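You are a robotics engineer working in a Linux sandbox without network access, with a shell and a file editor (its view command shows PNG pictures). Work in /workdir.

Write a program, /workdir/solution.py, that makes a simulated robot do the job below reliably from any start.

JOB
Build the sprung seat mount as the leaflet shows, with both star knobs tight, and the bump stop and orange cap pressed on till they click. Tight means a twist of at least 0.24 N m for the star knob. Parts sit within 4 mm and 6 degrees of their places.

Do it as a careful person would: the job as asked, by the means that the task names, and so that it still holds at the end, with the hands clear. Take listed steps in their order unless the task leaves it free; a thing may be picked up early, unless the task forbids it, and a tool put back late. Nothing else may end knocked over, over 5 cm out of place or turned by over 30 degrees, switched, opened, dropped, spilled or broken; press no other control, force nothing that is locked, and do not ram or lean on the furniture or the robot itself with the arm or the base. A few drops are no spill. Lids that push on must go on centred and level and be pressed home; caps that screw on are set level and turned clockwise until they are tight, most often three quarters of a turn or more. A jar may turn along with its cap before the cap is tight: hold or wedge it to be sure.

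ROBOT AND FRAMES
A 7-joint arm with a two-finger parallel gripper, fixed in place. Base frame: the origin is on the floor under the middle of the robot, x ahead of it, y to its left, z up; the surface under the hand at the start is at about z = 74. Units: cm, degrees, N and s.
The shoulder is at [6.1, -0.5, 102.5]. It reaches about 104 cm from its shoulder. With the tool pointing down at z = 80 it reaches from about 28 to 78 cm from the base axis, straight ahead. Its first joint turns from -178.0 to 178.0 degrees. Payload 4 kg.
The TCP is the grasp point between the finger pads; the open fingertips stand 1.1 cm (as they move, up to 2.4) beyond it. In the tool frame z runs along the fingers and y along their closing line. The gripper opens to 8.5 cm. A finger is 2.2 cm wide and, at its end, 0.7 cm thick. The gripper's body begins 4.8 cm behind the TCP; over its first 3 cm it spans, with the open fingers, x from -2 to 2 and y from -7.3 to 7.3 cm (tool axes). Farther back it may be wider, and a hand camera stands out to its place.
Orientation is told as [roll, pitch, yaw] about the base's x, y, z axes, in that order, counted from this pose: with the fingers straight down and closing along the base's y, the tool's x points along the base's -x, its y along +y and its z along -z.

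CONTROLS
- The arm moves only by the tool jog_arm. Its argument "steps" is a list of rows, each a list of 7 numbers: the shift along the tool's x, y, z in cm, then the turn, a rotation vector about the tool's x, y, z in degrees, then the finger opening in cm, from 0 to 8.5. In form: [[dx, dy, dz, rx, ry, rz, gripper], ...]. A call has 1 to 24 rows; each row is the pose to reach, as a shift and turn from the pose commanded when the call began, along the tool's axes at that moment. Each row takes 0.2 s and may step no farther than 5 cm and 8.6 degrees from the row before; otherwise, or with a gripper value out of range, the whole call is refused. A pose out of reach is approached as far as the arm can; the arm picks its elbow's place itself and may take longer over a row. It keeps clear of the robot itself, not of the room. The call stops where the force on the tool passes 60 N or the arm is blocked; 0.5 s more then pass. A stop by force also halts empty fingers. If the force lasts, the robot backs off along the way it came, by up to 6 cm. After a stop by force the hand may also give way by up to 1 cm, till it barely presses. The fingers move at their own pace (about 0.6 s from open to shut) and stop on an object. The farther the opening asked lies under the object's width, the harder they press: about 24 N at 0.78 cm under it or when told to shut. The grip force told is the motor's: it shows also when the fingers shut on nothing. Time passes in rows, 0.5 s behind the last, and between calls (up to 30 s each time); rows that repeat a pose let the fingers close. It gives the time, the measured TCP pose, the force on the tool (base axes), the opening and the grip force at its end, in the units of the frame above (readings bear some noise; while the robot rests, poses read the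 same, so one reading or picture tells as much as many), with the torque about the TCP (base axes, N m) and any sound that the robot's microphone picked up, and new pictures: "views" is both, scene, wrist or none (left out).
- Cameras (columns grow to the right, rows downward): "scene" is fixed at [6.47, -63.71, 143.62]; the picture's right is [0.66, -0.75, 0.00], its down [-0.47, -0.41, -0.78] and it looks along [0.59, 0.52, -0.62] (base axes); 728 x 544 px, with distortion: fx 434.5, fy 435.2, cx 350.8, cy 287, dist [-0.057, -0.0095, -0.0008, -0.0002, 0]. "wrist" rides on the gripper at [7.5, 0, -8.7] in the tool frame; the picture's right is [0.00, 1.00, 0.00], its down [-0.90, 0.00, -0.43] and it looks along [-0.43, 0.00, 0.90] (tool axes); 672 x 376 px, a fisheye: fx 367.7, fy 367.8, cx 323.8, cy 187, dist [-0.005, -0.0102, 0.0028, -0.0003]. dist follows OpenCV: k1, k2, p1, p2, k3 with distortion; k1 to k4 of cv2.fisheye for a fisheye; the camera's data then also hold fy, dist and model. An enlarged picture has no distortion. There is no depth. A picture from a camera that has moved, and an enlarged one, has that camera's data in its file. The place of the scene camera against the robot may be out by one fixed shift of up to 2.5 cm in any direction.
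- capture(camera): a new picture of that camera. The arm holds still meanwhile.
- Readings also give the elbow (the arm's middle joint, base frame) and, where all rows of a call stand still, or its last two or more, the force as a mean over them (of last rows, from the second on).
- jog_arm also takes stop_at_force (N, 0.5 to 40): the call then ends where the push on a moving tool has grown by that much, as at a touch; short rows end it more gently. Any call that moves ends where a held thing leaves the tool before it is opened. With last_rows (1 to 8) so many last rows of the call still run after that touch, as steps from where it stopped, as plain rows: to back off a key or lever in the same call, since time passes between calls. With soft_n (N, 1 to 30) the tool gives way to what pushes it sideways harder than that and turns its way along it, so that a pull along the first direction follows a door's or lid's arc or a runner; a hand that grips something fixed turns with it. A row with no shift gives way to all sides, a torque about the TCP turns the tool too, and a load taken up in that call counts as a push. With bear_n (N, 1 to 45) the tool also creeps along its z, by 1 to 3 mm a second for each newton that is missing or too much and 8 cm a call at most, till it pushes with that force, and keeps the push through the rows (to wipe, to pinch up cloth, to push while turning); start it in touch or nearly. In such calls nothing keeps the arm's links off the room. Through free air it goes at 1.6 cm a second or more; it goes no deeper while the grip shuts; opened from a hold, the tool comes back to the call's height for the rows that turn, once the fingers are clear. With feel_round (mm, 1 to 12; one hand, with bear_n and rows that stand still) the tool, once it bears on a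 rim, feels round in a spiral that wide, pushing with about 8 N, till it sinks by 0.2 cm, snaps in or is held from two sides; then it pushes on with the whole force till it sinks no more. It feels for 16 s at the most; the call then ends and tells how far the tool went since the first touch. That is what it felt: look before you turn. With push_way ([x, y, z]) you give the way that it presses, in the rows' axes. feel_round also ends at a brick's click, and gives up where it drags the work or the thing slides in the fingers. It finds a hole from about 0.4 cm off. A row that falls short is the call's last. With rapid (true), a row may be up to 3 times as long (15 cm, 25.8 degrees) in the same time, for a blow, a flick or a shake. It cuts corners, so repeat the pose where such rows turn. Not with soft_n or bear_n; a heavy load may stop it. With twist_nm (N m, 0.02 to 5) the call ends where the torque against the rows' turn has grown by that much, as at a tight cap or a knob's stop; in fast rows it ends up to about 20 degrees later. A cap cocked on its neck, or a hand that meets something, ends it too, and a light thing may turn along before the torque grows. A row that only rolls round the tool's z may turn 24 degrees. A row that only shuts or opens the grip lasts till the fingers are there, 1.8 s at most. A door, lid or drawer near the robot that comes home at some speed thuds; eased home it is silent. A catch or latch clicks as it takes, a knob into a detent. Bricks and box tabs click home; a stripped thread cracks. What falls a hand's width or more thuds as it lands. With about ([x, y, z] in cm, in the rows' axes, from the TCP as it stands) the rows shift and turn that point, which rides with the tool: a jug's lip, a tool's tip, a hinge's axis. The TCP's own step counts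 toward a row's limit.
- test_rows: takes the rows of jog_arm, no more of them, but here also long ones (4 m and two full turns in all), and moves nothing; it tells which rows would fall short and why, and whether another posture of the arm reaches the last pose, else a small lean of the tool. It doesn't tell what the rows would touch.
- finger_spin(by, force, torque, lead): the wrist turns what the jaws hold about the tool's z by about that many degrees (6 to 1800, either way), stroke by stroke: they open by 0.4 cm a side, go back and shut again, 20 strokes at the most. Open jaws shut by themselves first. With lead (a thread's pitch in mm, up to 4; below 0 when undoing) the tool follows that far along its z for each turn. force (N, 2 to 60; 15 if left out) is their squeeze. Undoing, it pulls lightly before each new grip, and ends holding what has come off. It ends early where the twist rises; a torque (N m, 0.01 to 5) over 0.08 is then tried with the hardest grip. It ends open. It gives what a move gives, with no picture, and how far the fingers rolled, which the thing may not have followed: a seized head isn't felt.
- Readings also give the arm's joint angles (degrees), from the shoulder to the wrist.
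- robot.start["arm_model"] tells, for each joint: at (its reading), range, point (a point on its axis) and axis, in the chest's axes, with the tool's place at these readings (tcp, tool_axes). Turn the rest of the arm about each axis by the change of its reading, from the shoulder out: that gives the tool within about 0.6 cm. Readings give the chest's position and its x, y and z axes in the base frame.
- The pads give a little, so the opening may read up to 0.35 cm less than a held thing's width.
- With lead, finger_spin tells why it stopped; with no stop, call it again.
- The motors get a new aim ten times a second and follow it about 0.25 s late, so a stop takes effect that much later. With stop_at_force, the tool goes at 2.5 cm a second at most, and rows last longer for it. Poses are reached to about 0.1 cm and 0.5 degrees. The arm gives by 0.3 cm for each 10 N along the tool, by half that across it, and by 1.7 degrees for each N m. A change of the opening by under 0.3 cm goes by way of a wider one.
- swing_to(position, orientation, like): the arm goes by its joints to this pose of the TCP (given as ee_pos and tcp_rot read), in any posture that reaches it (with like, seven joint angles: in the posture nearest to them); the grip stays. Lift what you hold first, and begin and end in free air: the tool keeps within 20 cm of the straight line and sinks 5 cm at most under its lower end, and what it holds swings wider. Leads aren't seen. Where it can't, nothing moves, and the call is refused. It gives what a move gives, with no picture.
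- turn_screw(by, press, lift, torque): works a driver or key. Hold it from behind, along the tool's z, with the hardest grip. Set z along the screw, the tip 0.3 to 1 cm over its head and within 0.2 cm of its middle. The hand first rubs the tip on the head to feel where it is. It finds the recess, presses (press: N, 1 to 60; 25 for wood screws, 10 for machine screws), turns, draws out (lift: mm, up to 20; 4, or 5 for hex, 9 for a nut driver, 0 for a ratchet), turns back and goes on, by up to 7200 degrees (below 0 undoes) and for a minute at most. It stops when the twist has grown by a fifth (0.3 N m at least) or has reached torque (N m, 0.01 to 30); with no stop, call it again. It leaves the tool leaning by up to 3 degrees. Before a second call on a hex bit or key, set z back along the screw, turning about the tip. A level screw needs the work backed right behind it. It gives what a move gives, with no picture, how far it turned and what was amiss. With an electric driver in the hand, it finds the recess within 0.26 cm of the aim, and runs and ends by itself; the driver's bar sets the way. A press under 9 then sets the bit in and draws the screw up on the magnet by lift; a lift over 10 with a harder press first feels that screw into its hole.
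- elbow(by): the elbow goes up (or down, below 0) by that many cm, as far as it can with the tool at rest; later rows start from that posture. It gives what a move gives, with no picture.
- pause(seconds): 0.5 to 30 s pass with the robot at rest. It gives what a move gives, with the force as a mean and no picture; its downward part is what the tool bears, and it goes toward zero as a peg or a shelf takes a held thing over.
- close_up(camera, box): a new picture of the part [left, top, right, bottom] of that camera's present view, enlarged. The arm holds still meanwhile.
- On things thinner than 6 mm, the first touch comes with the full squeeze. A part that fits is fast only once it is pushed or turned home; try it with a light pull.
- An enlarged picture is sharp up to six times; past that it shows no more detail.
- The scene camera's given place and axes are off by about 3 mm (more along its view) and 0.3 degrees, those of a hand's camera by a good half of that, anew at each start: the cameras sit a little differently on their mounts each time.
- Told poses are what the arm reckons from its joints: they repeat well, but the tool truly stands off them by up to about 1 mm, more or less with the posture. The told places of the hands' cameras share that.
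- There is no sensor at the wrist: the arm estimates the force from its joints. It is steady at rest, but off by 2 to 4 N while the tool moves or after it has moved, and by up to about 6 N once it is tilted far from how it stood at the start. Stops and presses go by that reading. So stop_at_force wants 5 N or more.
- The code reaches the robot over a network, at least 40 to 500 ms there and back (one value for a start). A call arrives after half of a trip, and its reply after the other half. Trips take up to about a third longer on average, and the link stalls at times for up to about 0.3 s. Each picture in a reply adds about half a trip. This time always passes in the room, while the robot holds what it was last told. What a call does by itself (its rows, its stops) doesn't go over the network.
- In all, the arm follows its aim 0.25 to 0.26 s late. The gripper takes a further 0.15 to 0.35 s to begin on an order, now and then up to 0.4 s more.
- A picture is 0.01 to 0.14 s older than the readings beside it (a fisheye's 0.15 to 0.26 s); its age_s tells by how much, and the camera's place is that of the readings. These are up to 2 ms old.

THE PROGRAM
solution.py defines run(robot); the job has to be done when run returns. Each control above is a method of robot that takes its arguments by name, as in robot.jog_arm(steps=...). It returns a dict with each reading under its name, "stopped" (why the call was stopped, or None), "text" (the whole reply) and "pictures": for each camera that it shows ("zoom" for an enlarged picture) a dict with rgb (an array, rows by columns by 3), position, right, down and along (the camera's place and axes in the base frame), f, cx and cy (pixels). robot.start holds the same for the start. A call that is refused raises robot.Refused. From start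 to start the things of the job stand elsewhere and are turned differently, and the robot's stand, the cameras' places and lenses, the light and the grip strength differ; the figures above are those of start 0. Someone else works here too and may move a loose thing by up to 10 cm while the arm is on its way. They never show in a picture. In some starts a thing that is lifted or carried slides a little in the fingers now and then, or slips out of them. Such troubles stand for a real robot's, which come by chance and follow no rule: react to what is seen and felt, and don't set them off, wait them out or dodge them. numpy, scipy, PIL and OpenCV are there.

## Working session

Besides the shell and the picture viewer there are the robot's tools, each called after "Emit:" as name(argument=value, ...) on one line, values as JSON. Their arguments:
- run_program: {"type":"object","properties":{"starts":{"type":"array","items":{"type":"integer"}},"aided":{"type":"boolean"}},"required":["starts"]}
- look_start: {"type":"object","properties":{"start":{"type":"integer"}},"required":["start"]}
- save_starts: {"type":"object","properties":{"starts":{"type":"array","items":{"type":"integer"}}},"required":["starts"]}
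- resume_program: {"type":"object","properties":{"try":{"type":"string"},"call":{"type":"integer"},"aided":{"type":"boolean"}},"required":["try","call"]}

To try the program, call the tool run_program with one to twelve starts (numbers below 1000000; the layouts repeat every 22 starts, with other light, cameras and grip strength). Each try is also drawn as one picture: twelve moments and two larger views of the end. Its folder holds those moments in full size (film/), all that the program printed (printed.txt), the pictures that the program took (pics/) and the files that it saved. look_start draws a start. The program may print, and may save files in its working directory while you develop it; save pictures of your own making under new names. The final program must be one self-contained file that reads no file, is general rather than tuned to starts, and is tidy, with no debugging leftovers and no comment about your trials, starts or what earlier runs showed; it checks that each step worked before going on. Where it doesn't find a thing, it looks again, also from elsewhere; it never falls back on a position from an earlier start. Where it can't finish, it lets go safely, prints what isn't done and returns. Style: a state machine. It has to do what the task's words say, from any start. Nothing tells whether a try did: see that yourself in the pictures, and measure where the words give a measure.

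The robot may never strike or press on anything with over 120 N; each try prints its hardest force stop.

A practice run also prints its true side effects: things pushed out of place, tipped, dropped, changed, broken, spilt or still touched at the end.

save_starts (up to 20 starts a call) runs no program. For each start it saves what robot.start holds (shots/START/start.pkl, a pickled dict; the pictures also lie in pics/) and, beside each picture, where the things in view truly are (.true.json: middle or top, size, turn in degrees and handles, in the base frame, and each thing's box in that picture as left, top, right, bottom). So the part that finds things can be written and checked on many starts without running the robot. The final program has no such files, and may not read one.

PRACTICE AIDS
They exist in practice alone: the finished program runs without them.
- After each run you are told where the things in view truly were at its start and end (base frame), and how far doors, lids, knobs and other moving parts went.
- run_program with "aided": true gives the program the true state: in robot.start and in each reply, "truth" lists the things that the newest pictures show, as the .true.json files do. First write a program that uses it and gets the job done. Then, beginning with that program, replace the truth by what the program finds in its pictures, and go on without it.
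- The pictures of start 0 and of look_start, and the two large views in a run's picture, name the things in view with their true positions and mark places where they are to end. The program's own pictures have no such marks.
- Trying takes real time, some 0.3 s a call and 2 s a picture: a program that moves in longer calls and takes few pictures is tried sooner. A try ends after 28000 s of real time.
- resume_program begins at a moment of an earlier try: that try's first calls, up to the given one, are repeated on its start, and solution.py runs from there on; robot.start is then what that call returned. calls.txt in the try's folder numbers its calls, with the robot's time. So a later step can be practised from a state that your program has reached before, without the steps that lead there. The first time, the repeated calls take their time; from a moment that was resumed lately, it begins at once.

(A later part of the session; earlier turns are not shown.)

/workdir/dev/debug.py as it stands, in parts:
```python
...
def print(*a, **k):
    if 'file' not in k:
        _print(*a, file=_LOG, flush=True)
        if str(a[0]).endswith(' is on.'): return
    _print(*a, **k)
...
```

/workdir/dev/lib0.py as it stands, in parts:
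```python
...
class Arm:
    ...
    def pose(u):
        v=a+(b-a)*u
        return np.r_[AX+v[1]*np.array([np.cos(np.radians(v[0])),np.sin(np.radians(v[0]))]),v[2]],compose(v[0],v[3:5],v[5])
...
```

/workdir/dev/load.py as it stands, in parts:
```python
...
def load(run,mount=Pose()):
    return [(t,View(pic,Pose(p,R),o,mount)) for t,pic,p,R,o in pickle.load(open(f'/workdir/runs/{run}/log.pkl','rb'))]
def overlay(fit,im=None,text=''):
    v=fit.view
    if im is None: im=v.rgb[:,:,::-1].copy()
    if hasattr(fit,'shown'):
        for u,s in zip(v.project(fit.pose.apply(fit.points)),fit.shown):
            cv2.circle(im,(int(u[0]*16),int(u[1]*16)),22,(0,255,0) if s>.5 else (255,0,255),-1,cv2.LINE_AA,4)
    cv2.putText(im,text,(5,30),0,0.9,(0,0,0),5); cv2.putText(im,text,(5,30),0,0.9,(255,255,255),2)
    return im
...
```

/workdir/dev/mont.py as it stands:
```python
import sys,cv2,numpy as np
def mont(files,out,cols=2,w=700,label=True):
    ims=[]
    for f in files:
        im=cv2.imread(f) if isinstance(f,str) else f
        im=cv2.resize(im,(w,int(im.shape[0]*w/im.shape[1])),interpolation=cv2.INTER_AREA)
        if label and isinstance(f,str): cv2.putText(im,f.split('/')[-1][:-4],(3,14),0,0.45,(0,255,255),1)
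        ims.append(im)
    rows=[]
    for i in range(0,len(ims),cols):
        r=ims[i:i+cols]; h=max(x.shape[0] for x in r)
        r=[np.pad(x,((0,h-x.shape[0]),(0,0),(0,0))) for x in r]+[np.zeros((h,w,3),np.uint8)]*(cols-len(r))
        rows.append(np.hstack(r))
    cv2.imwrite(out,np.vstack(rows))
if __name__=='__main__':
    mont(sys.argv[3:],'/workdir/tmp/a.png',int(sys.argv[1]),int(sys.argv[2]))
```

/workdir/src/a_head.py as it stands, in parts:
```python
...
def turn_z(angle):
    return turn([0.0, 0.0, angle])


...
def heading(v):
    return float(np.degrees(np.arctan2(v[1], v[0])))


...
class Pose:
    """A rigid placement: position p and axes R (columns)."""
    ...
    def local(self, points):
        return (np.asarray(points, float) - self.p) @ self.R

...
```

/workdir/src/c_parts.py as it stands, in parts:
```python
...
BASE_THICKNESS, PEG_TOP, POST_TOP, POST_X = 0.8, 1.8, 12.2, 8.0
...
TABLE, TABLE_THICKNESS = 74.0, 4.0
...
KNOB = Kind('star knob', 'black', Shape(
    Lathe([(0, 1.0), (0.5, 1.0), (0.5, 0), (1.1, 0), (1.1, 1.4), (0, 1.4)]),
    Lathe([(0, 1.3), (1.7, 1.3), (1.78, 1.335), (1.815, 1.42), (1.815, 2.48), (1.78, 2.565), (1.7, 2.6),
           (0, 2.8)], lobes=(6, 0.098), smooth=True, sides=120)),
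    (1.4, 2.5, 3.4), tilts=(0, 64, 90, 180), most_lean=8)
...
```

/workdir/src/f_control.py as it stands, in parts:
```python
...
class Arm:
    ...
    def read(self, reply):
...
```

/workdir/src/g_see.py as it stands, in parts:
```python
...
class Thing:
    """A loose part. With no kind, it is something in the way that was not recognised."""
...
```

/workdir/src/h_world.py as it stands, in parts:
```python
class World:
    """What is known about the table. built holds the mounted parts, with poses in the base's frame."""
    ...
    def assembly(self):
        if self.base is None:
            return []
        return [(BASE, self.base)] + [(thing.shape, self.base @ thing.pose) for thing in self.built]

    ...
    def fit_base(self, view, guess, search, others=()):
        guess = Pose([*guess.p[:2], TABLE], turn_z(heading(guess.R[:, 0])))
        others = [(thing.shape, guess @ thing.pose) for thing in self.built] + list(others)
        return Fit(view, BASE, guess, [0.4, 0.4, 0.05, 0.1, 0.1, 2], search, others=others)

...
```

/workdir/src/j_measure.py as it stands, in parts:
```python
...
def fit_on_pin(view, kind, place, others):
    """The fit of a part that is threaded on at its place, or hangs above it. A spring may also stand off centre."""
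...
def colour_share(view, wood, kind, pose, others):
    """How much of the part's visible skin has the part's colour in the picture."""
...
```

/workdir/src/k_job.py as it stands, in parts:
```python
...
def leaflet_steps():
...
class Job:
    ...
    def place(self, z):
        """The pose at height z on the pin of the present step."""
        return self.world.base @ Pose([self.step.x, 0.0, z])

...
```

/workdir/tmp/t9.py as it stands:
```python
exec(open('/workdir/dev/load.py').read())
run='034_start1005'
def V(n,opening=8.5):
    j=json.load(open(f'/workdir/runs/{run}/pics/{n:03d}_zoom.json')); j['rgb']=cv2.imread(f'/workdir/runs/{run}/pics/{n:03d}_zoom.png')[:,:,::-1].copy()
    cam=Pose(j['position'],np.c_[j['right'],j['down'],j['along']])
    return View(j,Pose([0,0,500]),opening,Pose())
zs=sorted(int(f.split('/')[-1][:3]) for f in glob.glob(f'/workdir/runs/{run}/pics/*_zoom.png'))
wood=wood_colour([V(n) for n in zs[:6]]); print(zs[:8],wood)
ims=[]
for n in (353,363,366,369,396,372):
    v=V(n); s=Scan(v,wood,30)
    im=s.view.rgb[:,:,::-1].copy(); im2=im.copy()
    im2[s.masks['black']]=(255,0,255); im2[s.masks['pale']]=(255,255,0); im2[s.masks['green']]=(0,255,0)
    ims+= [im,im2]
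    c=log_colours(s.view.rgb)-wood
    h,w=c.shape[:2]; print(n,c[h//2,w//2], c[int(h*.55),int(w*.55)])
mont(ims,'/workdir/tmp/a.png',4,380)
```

View /workdir/tmp/a.png

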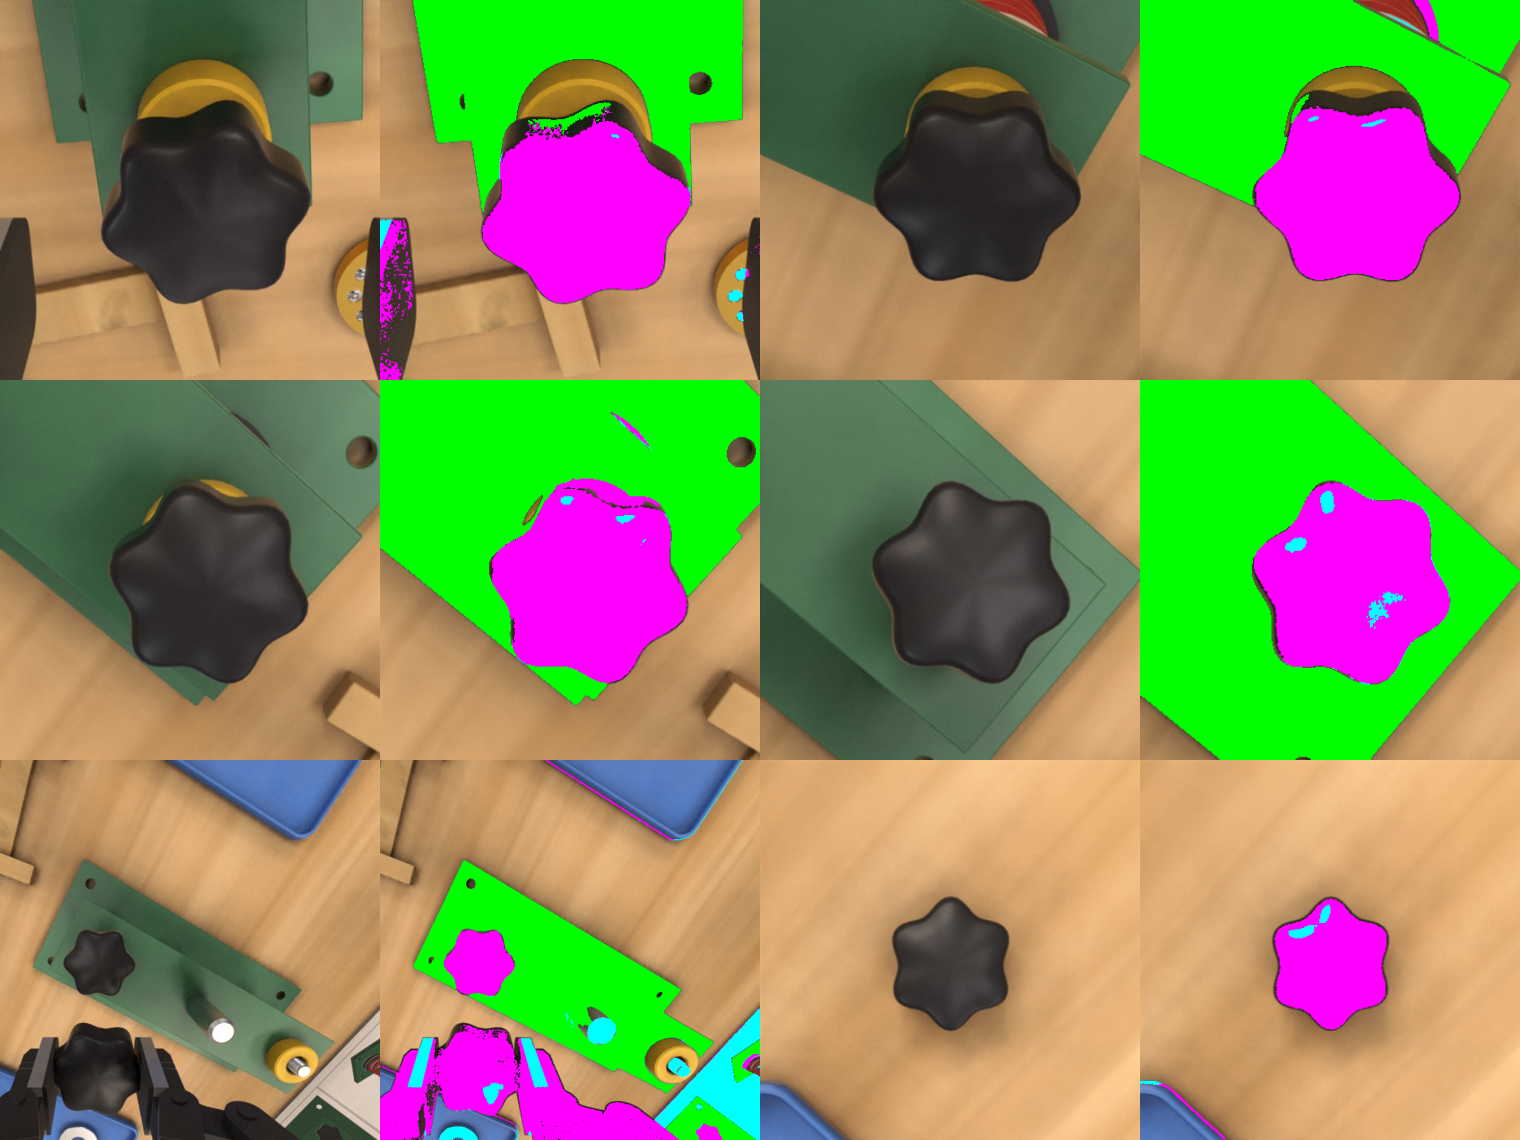

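```bash
cd /workdir; cat src/c_parts.py; cat >> tmp/t9.py <<'E'
E
cat > tmp/t10.py <<'E'
exec(open('/workdir/dev/load.py').read())
exec(open('/workdir/tmp/t9.py').read().split("ims=[]")[0].split("\n",1)[1])
w=World(); w.wood=wood
base=Pose([54.1,-4.6,TABLE],turn_z(178.6))
w.built=[Thing(k,Pose([x,0,z])) for k,x,z in [(s.kind,s.x,s.z) for s in leaflet_steps()[:10]]]
ims=[]
for n in (339,352,365,368,396):
    v=V(n); f=w.fit_base(v,base,0.5); print(n,f.pose.p,heading(f.pose.R[:,0]),f.support,f.framed)
    ims.append(overlay(f,text=f'{n} {f.support:.2f}'))
w.base=w.fit_base(V(368),base,0.5).pose
for n in (353,363,366,369):
    v=V(n); place=w.base@Pose([POST_X,0,11.4]); f=fit_on_pin(v,KNOB,place,w.assembly())
    print(n,place.local(f.pose.p),f.support,f.agreement,f.evidence,colour_share(v,wood,KNOB,f.pose,w.assembly()))
    ims.append(overlay(f,text=f'{n} {f.agreement:.2f}'))
mont(ims,'/workdir/tmp/a.png',3,500)
E
python tmp/t10.py
```

```text
# ----------------------------------------------------------------------------- the parts

class Kind:
    """A sort of part.

    band: (low, high, width) of the stretch to grip it by; girth: the same for its widest stretch.
    tilts: how far its axis may stand from upright where it lies. most_lean: how far the hand
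    may lean against that axis while it is mounted. reversible: it is the same either way up.
    """

    def __init__(self, name, colour, shape, band, girth=None, tilts=(0, 90), most_lean=50, reversible=False):
        self.name, self.colour, self.shape = name, colour, shape
        self.band, self.girth = band, girth or band
        self.tilts, self.most_lean, self.reversible = tilts, most_lean, reversible


def washer(radius, bore, low, high, edge):
    outside = [(radius - edge, low), (radius, low + edge), (radius, high - edge), (radius - edge, high)]
    return Shape(Lathe([(bore, low + 0.1), (bore + 0.1, low)] + (outside if edge else outside[1:3])
                       + [(bore + 0.1, high), (bore, high - 0.1)]))


def pin(radius, low, high, edge, at=(0, 0, 0)):
    return Lathe([(0, low), (radius, low), (radius, high - edge), (radius - edge, high), (0, high)],
                 at, sides=36)


def post(low, at=(0, 0, 0)):
    return Lathe([(0, low), (0.6, low), (0.6, POST_TOP - 1.35), (0.5, POST_TOP - 1.25),
                  (0.5, POST_TOP - 0.1), (0.4, POST_TOP), (0, POST_TOP)], at, sides=36)


BASE_THICKNESS, PEG_TOP, POST_TOP, POST_X = 0.8, 1.8, 12.2, 8.0
PLATE_THICKNESS, SPINDLE_TOP = 0.6, 5.2
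TRAY_SIZE, TRAY_FLOOR, RIM_HEIGHT, RIM_WIDTH = (31.2, 26.2), 0.4, 1.35, 0.45
LEAFLET_SIZE, LEAFLET_LEAN, LEAFLET_FOOT = (42.0, 30.0), 29.0, 19.0
TABLE, TABLE_THICKNESS = 74.0, 4.0

SEAT_PROFILE = [(0.675, 0.1), (0.775, 0), (2.5, 0), (2.5, 0.8), (1.435, 0.8), (1.435, 1.6),
                (1.235, 1.8), (0.775, 1.8), (0.675, 1.7)]
SEAT = Kind('spring seat', 'black', Shape(Lathe(SEAT_PROFILE)),
            (0.8, 1.6, 2.87), (0.0, 0.8, 5.0), tilts=(0, 90, 142, 180))
BUSH = Kind('guide bush', 'pale', Shape(Lathe([(r, 1.8 - z) for r, z in SEAT_PROFILE[::-1]])),
            (1.0, 1.8, 5.0), tilts=(0, 38, 90, 180))
SPRING = Kind('coil spring', 'red', Shape(Lathe(
    [(1.6, 0.3), (1.67, 0.12), (1.85, 0.05), (2.02, 0.12), (2.08, 0.3), (2.08, 6.65), (2.02, 6.83),
     (1.85, 6.9), (1.67, 6.83), (1.6, 6.65)], smooth=True)), (4.9, 6.9, 4.2), reversible=True)
BUMP = Kind('bump stop', 'black', Shape(Lathe(
    [(0, 1.0), (0.5, 1.0), (0.5, 0), (1.8, 0), (1.8, 1.8), (1.35, 2.2), (1.55, 2.8), (1.1, 3.2),
     (1.1, 3.7), (0.99, 3.91), (0.8, 4.0), (0, 4.0)])), (0.4, 1.8, 3.6), tilts=(0, 20, 90, 105, 180), most_lean=15)
BUFFER = Kind('rebound buffer', 'yellow', washer(1.5, 0.675, 0, 1.4, 0.1), (0.2, 1.3, 3.0), reversible=True)
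KNOB = Kind('star knob', 'black', Shape(
    Lathe([(0, 1.0), (0.5, 1.0), (0.5, 0), (1.1, 0), (1.1, 1.4), (0, 1.4)]),
    Lathe([(0, 1.3), (1.7, 1.3), (1.78, 1.335), (1.815, 1.42), (1.815, 2.48), (1.78, 2.565), (1.7, 2.6),
           (0, 2.8)], lobes=(6, 0.098), smooth=True, sides=120)),
    (1.4, 2.5, 3.4), tilts=(0, 64, 90, 180), most_lean=8)
RACE = Kind('bearing race', 'pale', washer(2.4, 0.875, 0, 0.8, 0.07), (0.05, 0.75, 4.8), reversible=True)
CAGE = Kind('ball cage', 'yellow', washer(2.4, 0.875, 0.05, 0.85, 0), (0.1, 0.8, 4.75), reversible=True)
FLANGE = Kind('seat flange', 'pale', Shape(Lathe(
    [(0.875, 0.1), (0.975, 0), (4.2, 0), (4.2, 0.5), (1.6, 0.5), (1.6, 1.9), (1.5, 2.0), (0.975, 2.0),
     (0.875, 1.9)])), (0.5, 1.9, 3.2), (0.0, 0.5, 8.4), tilts=(0, 150, 180))
CAP = Kind('orange cap', 'orange',
           Shape(Lathe([(0, 1.0), (0.8, 1.0), (0.8, 0), (1.4, 0), (1.4, 1.3), (0, 1.6)])),
           (0.3, 1.3, 2.8), tilts=(0, 90, 180), most_lean=15)
PLATE = Kind('bridge plate', 'green', Shape(
    Slab(21.0, 5.2, PLATE_THICKNESS, [(POST_X, 0, 0.69), (-POST_X, 0, 0.69)]),
    pin(0.8, PLATE_THICKNESS, SPINDLE_TOP, 0.2)), (1.6, 5.0, 1.6), tilts=(0,), most_lean=35)
ROUND_KINDS = (SEAT, BUMP, SPRING, BUSH, BUFFER, KNOB, RACE, CAGE, FLANGE, CAP)
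PAIRED = (SEAT, SPRING, BUSH, BUFFER, KNOB)
FASTENED = (BUMP, KNOB, CAP)

BASE = Shape(Slab(25.0, 11.0, BASE_THICKNESS, [(x, y, 0.4) for x in (11, -11) for y in (4, -4)]),
             post(BASE_THICKNESS, (POST_X, 0, 0)), post(BASE_THICKNESS, (-POST_X, 0, 0)),
             pin(0.5, BASE_THICKNESS, PEG_TOP, 0.15))
TRAY = Shape(Slab(*TRAY_SIZE, 1.15), gap=2.0)


def fingertip(opening):
    """How far the fingertips stand beyond the TCP at this opening."""
    return 1.1 + 1.3 * (np.sqrt(1 - ((opening / 2 - 0.48) / 5.7) ** 2) - 0.75) / 0.25


def hand_boxes(opening):
    """Boxes (low corners, high corners) that enclose the hand, in the tool frame."""
    half, tip = opening / 2, fingertip(opening)
    finger = [((-1.1, half, tip - 1.2), (1.1, half + 0.75, tip)),
              ((-1.1, half, tip - 3.8), (1.1, half + 1.2, tip - 1.2)),
              ((-2.0, half, -6.0), (2.0, half + 3.1, tip - 3.7)),
              ((-2.0, 0.0, -10.0), (2.0, max(half + 3.1, 6.4), -4.8))]
    mirrored = [((a[0], -b[1], a[2]), (b[0], -a[1], b[2])) for a, b in finger]
    body = [((-4.4, -4.4, -36.0), (4.4, 4.4, -7.8)), ((-6.5, -2.0, -13.5), (-3.5, 2.0, -8.0)),
            ((4.0, -1.8, -12.5), (10.5, 1.8, -7.9)), ((3.0, -4.7, -19.0), (8.5, 4.7, -14.0))]
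    boxes = np.array(finger + mirrored + body)
    return boxes[:, 0], boxes[:, 1]


FINGER_BOXES = 8


def box_corners(low, high):
    pick = np.array([[i & 1, i >> 1 & 1, i >> 2] for i in range(8)], bool)
    return np.where(pick, high[..., None, :], low[..., None, :])
[7, 9, 12, 14, 17, 19, 23, 25] [ 0.25  -0.375  5.104]
339 [54.329 -4.482 73.962] 178.59640550924433 0.5305909514427185 1.0
352 [54.372 -4.869 73.987] 177.53313007557873 0.2915413975715637 0.5667655786350149
365 [54.008 -4.722 73.938] 178.04653649415744 0.3051362931728363 0.9377431906614786
368 [53.539 -4.653 73.907] 178.3318005280776 0.4185647964477539 1.0
396 [53.929 -4.48  73.936] 178.61556752213082 0.3835737705230713 1.0
353 [ 0.002  0.046 -0.234] 0.40576860308647156 0.40576860308647156 21.56778472661972 0.7908745247148289
363 [-0.01  -0.026  0.404] 0.3289313018321991 0.3289313018321991 13.698646247386932 0.7027027027027027
366 [-0.058  0.035 -0.255] 0.39299964904785156 0.39299964904785156 17.67678028345108 0.7951807228915663
369 [-0.004 -0.117  1.96 ] 0.40500518679618835 0.43358861698823814 17.72883766889572 0.6340425531914894
```

View /workdir/tmp/a.png

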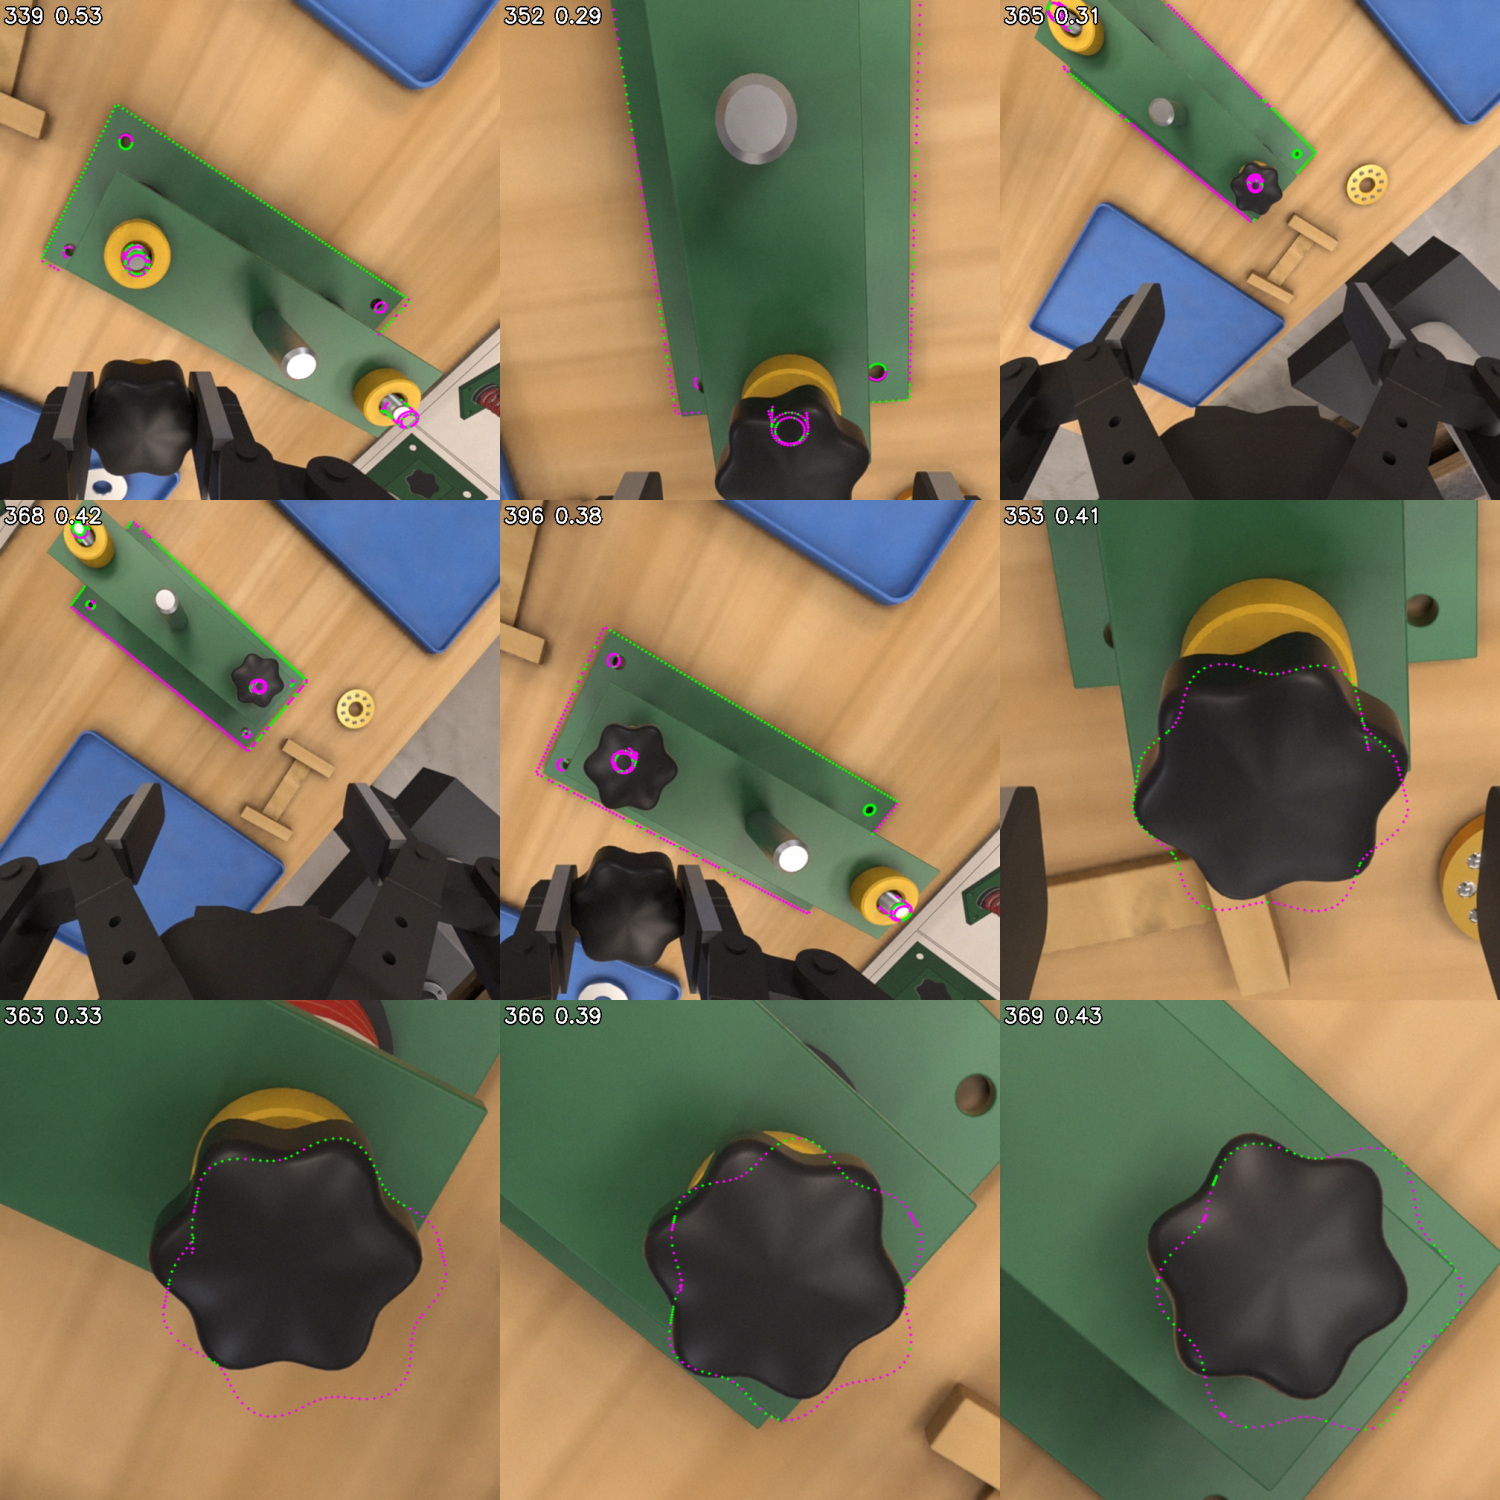

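```bash
cd /workdir; cat dev/build.py; cat dev/debug.py; python dev/build.py
```

```text
"""python dev/build.py [final] [left=N] [resume=RUN:CALL[:STATE]]"""
import glob,sys,pickle
src=''.join(open(f).read() for f in sorted(glob.glob('/workdir/src/[a-z]_*.py')))
args=dict(a.split('=') if '=' in a else (a,1) for a in sys.argv[1:])
if 'final' not in args:
    res=None
    if 'resume' in args:
        run,call,*name=args['resume'].split(':')
        S=[s for s in pickle.load(open(f'/workdir/runs/{run}/dbg.pkl','rb'))['states'] if s[0]==int(call) and (not name or s[1]==name[0])][0]
        res=pickle.dumps(S); print('resume at',S[:2])
    src+=f"\nSTOP_AT_LEFT={args.get('left',-1)}\nDEV_TRIES={args.get('tries',6)}\nMORE_STATES=[]\nRESUME={res!r}\n"+open('/workdir/dev/debug.py').read()
    if 'extra' in args: src+=open(args['extra']).read()
compile(src,'solution.py','exec')
open('/workdir/solution.py','w').write(src); print(len(src.split('\n')),'lines')


# ============================== DEV ONLY
import resource, pickle, time, traceback, functools
np.set_printoptions(precision=2, suppress=True, linewidth=200)
_LOG = open('log.txt', 'w'); _VIEWS = []; _JOB = [None]; _CALLS = [0]
def L(*a): print(*a, file=_LOG, flush=True)
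_STD = ('t','ee_pos','tcp_rot','contact_force','wrist_torque','opening','grasp_force','joint angles','elbow','chest position','chest axes','mean force',"joints allow a turn about the tool's z of")
_read = Arm.read
def _rd(self, reply):
    _read(self, reply); self.reply = reply
    extra = [l[:200] if 'by as much as was asked' not in l else 'touch' for l in reply.get('text','').split('\n') if l.split(':')[0] not in _STD and 'truth' not in l and l.strip()]
    import sys
    f = sys._getframe(1); names = []
    while f is not None and len(names) < 4:
        if f.f_code.co_name not in ('follow', 'line', 'run', 'w', '_rd', 'call'): names.append(f.f_code.co_name)
        f = f.f_back
    L(f"   #{_CALLS[0]} t{reply['t']:.0f} {'<'.join(names[:2])} p{self.pose.p} F{np.round(self.force,1)} op{self.opening} g{self.squeeze:.0f} q3 {self.joints[2]:.0f} q7 {self.joints[6]:.0f}", *extra if _CALLS[0] else [])
    if reply['stopped'] and not any(k in reply['stopped'] for k in ('by as much as was asked', 'the twist at the wrist')): print(f"#{_CALLS[0]} STOP", reply['stopped'][:110])
Arm.read = _rd
_pic = Arm.picture
def _picture(self, *a):
    v = _pic(self, *a); v.tag = f"#{_CALLS[0]} {_JOB[0].cur}"; v.fits = []; v.no = len(_VIEWS)
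    _VIEWS.append(dict(tag=v.tag, call=_CALLS[0], f=v.f, c=v.centre, told=(v.told.p, v.told.R), cam=(v.camera.p, v.camera.R), tool=(v.tool.p, v.tool.R), opening=v.opening, carried=[(_kind(s), p.p, p.R) for s, p in v.carried], fits=v.fits)); L(f'   picture {v.no} {v.tag} f{v.f:.0f}'); return v
Arm.picture = _picture
def _kind(shape):
    return next((k.name for k in ROUND_KINDS + (PLATE,) if k.shape is shape), 'base' if shape is BASE else 'other')
def _wrapfit(name):
    fn = globals()[name]
    def g(*a, **k):
        r = fn(*a, **k)
        if isinstance(r, Fit):
            J = _JOB[0]; ref = r.view.tool if name == 'fit_load' else J.world.base
            L(f'   {name} {_kind(r.shape)} at{ref.local(r.pose.p)} axis{r.pose.axis @ ref.R} sup {r.support:.2f} agr {r.agreement:.2f} seen {r.seen:.2f} ev {r.evidence:.0f}')
            r.view.fits.append((_kind(r.shape), r.pose.p, r.pose.R))
        else: L(f'   {name}', r if not isinstance(r, tuple) else [x if not isinstance(x, Pose) else (x.p, rotvec(x.R)) for x in r])
        return r
    globals()[name] = g
for _n in ("fit_load", 'fit_on_pin', 'colour_share', 'calibrate', 'plan_mounting'): _wrapfit(_n)
_fb = World.fit_base
def _fit_base(self, *a):
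    r = _fb(self, *a); L(f'   fit_base {r.pose.p} {heading(r.pose.R[:,0]):.2f} sup {r.support:.2f} framed {r.framed:.2f} seen {r.seen:.2f} ev {r.evidence:.0f}'); return r
World.fit_base = _fit_base
def _th(t): return f"{t.kind.name if t.kind else '?' + t.colour} {np.round(t.middle,1)} t{t.pose.tilt:.0f} s{t.score:.2f} d{t.detail:.0f}"
_pg = plan_grasp
def plan_grasp(world, thing, *a):
    g = _pg(world, thing, *a)
    L('   plan_grasp', _th(thing), '->', g and f'{tool_coordinates(g.tool)} op {g.opening:.1f} w {g.width} cost {g.cost:.2f}'); return g
def _state(J):
    w = J.world; P = lambda p: None if p is None else (p.p, p.R)
    return dict(wood=w.wood, table=w.table, leaflet=P(w.leaflet), base=P(w.base), trays=[P(t) for t in w.trays], snags=list(w.snags),
        loose=[(t.kind and t.kind.name, P(t.pose), t.score, t.colour, t.detail, t.shape.radius, t.shape.height) for t in w.loose], built=[(t.kind.name, P(t.pose)) for t in w.built],
        mount=P(J.arm.mount), load=J.arm.load and (J.arm.load.kind.name, P(J.arm.load.pose)), left=len(J.steps), aim=P(J.arm.aim), grip=J.arm.grip, plate_start=J.plate_start,
        thing=J.thing and (J.thing.kind.name, P(J.thing.pose)), spin=J.spin, short=J.short)
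_STATES = []
def _wrapstate(name):
    fn = getattr(Job, name)
    @functools.wraps(fn)
    def w(self):
        self.cur = name; t0 = time.process_time(); before = list(self.world.loose)
        L(f'== {name} #{_CALLS[0]} {self.steps[0].kind.name if self.steps else ""} try {self.steps[0].tries if self.steps else 0}')
        _STATES.append((_CALLS[0], name, len(_VIEWS), _state(self)))
        if name in ('search', 'make_room', 'nudge', 'snagged', 'set_down', 'carry_again', 'back_out', 'press_home', 'get_free') or name == 'survey' and self.surveys: print(f'#{_CALLS[0]} {name} {self.steps[0].kind.name}', flush=True)
        if name == 'choose': _dump()
        if self.steps and self.steps[0].tries > DEV_TRIES: print('DEV ABORT', self.steps[0].kind.name); return None
        if _CALLS[0] > 2500 or len(self.steps) <= STOP_AT_LEFT and name == 'choose': return None
        try: return fn(self)
        finally:
            for t in before:
                if t not in self.world.loose: L('   -', _th(t))
            for t in self.world.loose:
                if t not in before: L('   +', _th(t))
            L(f'   cpu {time.process_time() - t0:.1f}')
    setattr(Job, name, w)
for _n in [n for n in 'survey calibrate choose search find make_room nudge approach close_on snagged lift set_down carry carry_again insert back_out press_on release press_home screw_on tighten verify after_loss get_free finish give_up'.split() + MORE_STATES if hasattr(Job, n)]: _wrapstate(_n)
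_print = print
def print(*a, **k):
    if 'file' not in k:
        _print(*a, file=_LOG, flush=True)
        if str(a[0]).endswith(' is on.'): return
    _print(*a, **k)
class _Robot:
    def __init__(self, robot): self.r = robot; self.start = robot.start; self.Refused = robot.Refused
    def __getattr__(self, n):
        def c(**k):
            _CALLS[0] += 1; return getattr(self.r, n)(**k)
        return c
def restore(J, S):
    w = J.world; P = lambda p: None if p is None else Pose(*p); K = {k.name: k for k in ROUND_KINDS + (PLATE,)}
    w.wood, w.table, w.leaflet, w.base, w.trays, w.snags = S['wood'], S['table'], P(S['leaflet']), P(S['base']), [P(t) for t in S['trays']], list(S['snags'])
    w.loose = []
    for n, p, sc, col, det, r, h in S['loose']:
        t = Thing(K[n], P(p), sc) if n else Thing(None, P(p), 0.0, Shape(pin(r, 0, h, .2)), col); t.detail = det; w.loose.append(t)
    w.built = [Thing(K[n], P(p)) for n, p in S['built']]
    if hasattr(J, 'arm'):
        J.arm.mount = P(S['mount']); J.arm.load = S['load'] and Thing(K[S['load'][0]], P(S['load'][1])); J.arm.aim = P(S['aim']); J.arm.grip = S['grip']
        J.steps = J.steps[len(J.steps) - S['left']:]; J.plate_start = S['plate_start']; J.calibrated = True; J.surveys = 1; J.spin = S['spin']; J.short = S['short']
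        J.thing = S['thing'] and (w.nearest(K[S['thing'][0]], S['thing'][1][0]) or Thing(K[S['thing'][0]], P(S['thing'][1])))
def run(robot):
    J = _JOB[0] = Job(_Robot(robot)); J.cur = ''; t0 = time.time()
    if RESUME:
        _CALLS[0], name, _, S = pickle.loads(RESUME); restore(J, S); J.survey_, first = J.survey, [getattr(J, name)]
        def once():
            J.survey = J.survey_; return first[0]
        J.survey = once
    try: J.run()
    except Exception: print(traceback.format_exc()[-900:])
    print(f"calls {_CALLS[0]} pics {len(_VIEWS)} t {J.arm.reply['t']:.0f} real {time.time() - t0:.0f} cpu {time.process_time():.0f} MB {resource.getrusage(resource.RUSAGE_SELF).ru_maxrss // 1024}")
    _dump()
def _dump(): pickle.dump(dict(states=_STATES, views=_VIEWS), open('dbg.pkl', 'wb'))
2442 lines
```

Emit:
run_program(starts=[1005])

```text
start 1005: the program ran to its end; ended at 742 s after 409 calls; force stops 0; side effects: none; picture: runs/035_start1005/film.png
truly, at the start (base frame, cm): mount base middle [54.1, -4.6, 80.1], turned 178.0 degrees; spring seat middle [52.8, 32.3, 75.3], turned -171.0 degrees; coil spring middle [65.1, 21.2, 77.5], turned -84.0 degrees; guide bush middle [29.8, 14.9, 75.3], turned -165.0 degrees; rebound buffer middle [36.6, -45.9, 75.1], turned -159.0 degrees; spring seat middle [44.0, 24.1, 75.3], turned 91.0 degrees; coil spring middle [49.2, 6.0, 77.5], turned 14.0 degrees; guide bush middle [43.3, 39.8, 74.9], turned -72.0 degrees; rebound buffer middle [25.8, -27.8, 74.7], turned -130.0 degrees; bridge plate middle [31.9, -8.4, 77.7], turned -98.0 degrees; bearing race middle [55.0, -27.2, 74.8], turned -73.0 degrees; ball cage middle [33.9, -11.0, 74.5], turned -162.0 degrees; seat flange middle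 [53.6, -40.9, 75.4], turned 97.0 degrees; star knob middle [48.3, -16.5, 75.4], turned -157.0 degrees; star knob middle [58.8, -54.8, 75.4], turned -106.0 degrees; bump stop middle [36.1, 12.7, 76.4], turned -86.0 degrees
truly, at the end (base frame, cm): mount base middle [54.1, -4.6, 80.1], turned 178.0 degrees; spring seat middle [62.1, -4.8, 75.7], turned 145.0 degrees; coil spring middle [62.0, -4.8, 79.1], turned -113.0 degrees; guide bush middle [46.1, -4.4, 82.5], turned 157.0 degrees; rebound buffer middle [62.1, -4.8, 84.7], turned -101.0 degrees; spring seat middle [46.1, -4.4, 75.7], turned 51.0 degrees; coil spring middle [46.0, -4.4, 79.1], turned 0.0 degrees; rebound buffer middle [46.1, -4.4, 84.7], turned -84.0 degrees; bridge plate middle [54.0, -4.5, 86.0], turned -2.0 degrees; bearing race middle [55.0, -27.2, 74.8], turned -73.0 degrees; ball cage middle [33.9, -11.0, 74.4], turned -162.0 degrees; seat flange middle [53.6, -40.9, 75.4], turned 97.0 degrees; star knob middle [46.1, -4.4, 87.4], turned 149.0 degrees; star knob middle [44.1, -32.1, 75.8], turned 46.0 degrees; bump stop middle [54.1, -4.6, 76.8], turned -122.0 degrees; pivot cap middle [71.0, -20.8, 74.8], turned 77.0 degrees
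#130 carry_again bump stop
#263 carry_again bridge plate
#343 carry_again star knob
#384 back_out star knob
#386 carry_again star knob
#390 carry_again star knob
#395 back_out star knob
#397 carry_again star knob
#402 back_out star knob
#404 set_down star knob
DEV ABORT star knob
calls 409 pics 136 t 742 real 1279 cpu 114 MB 329
```

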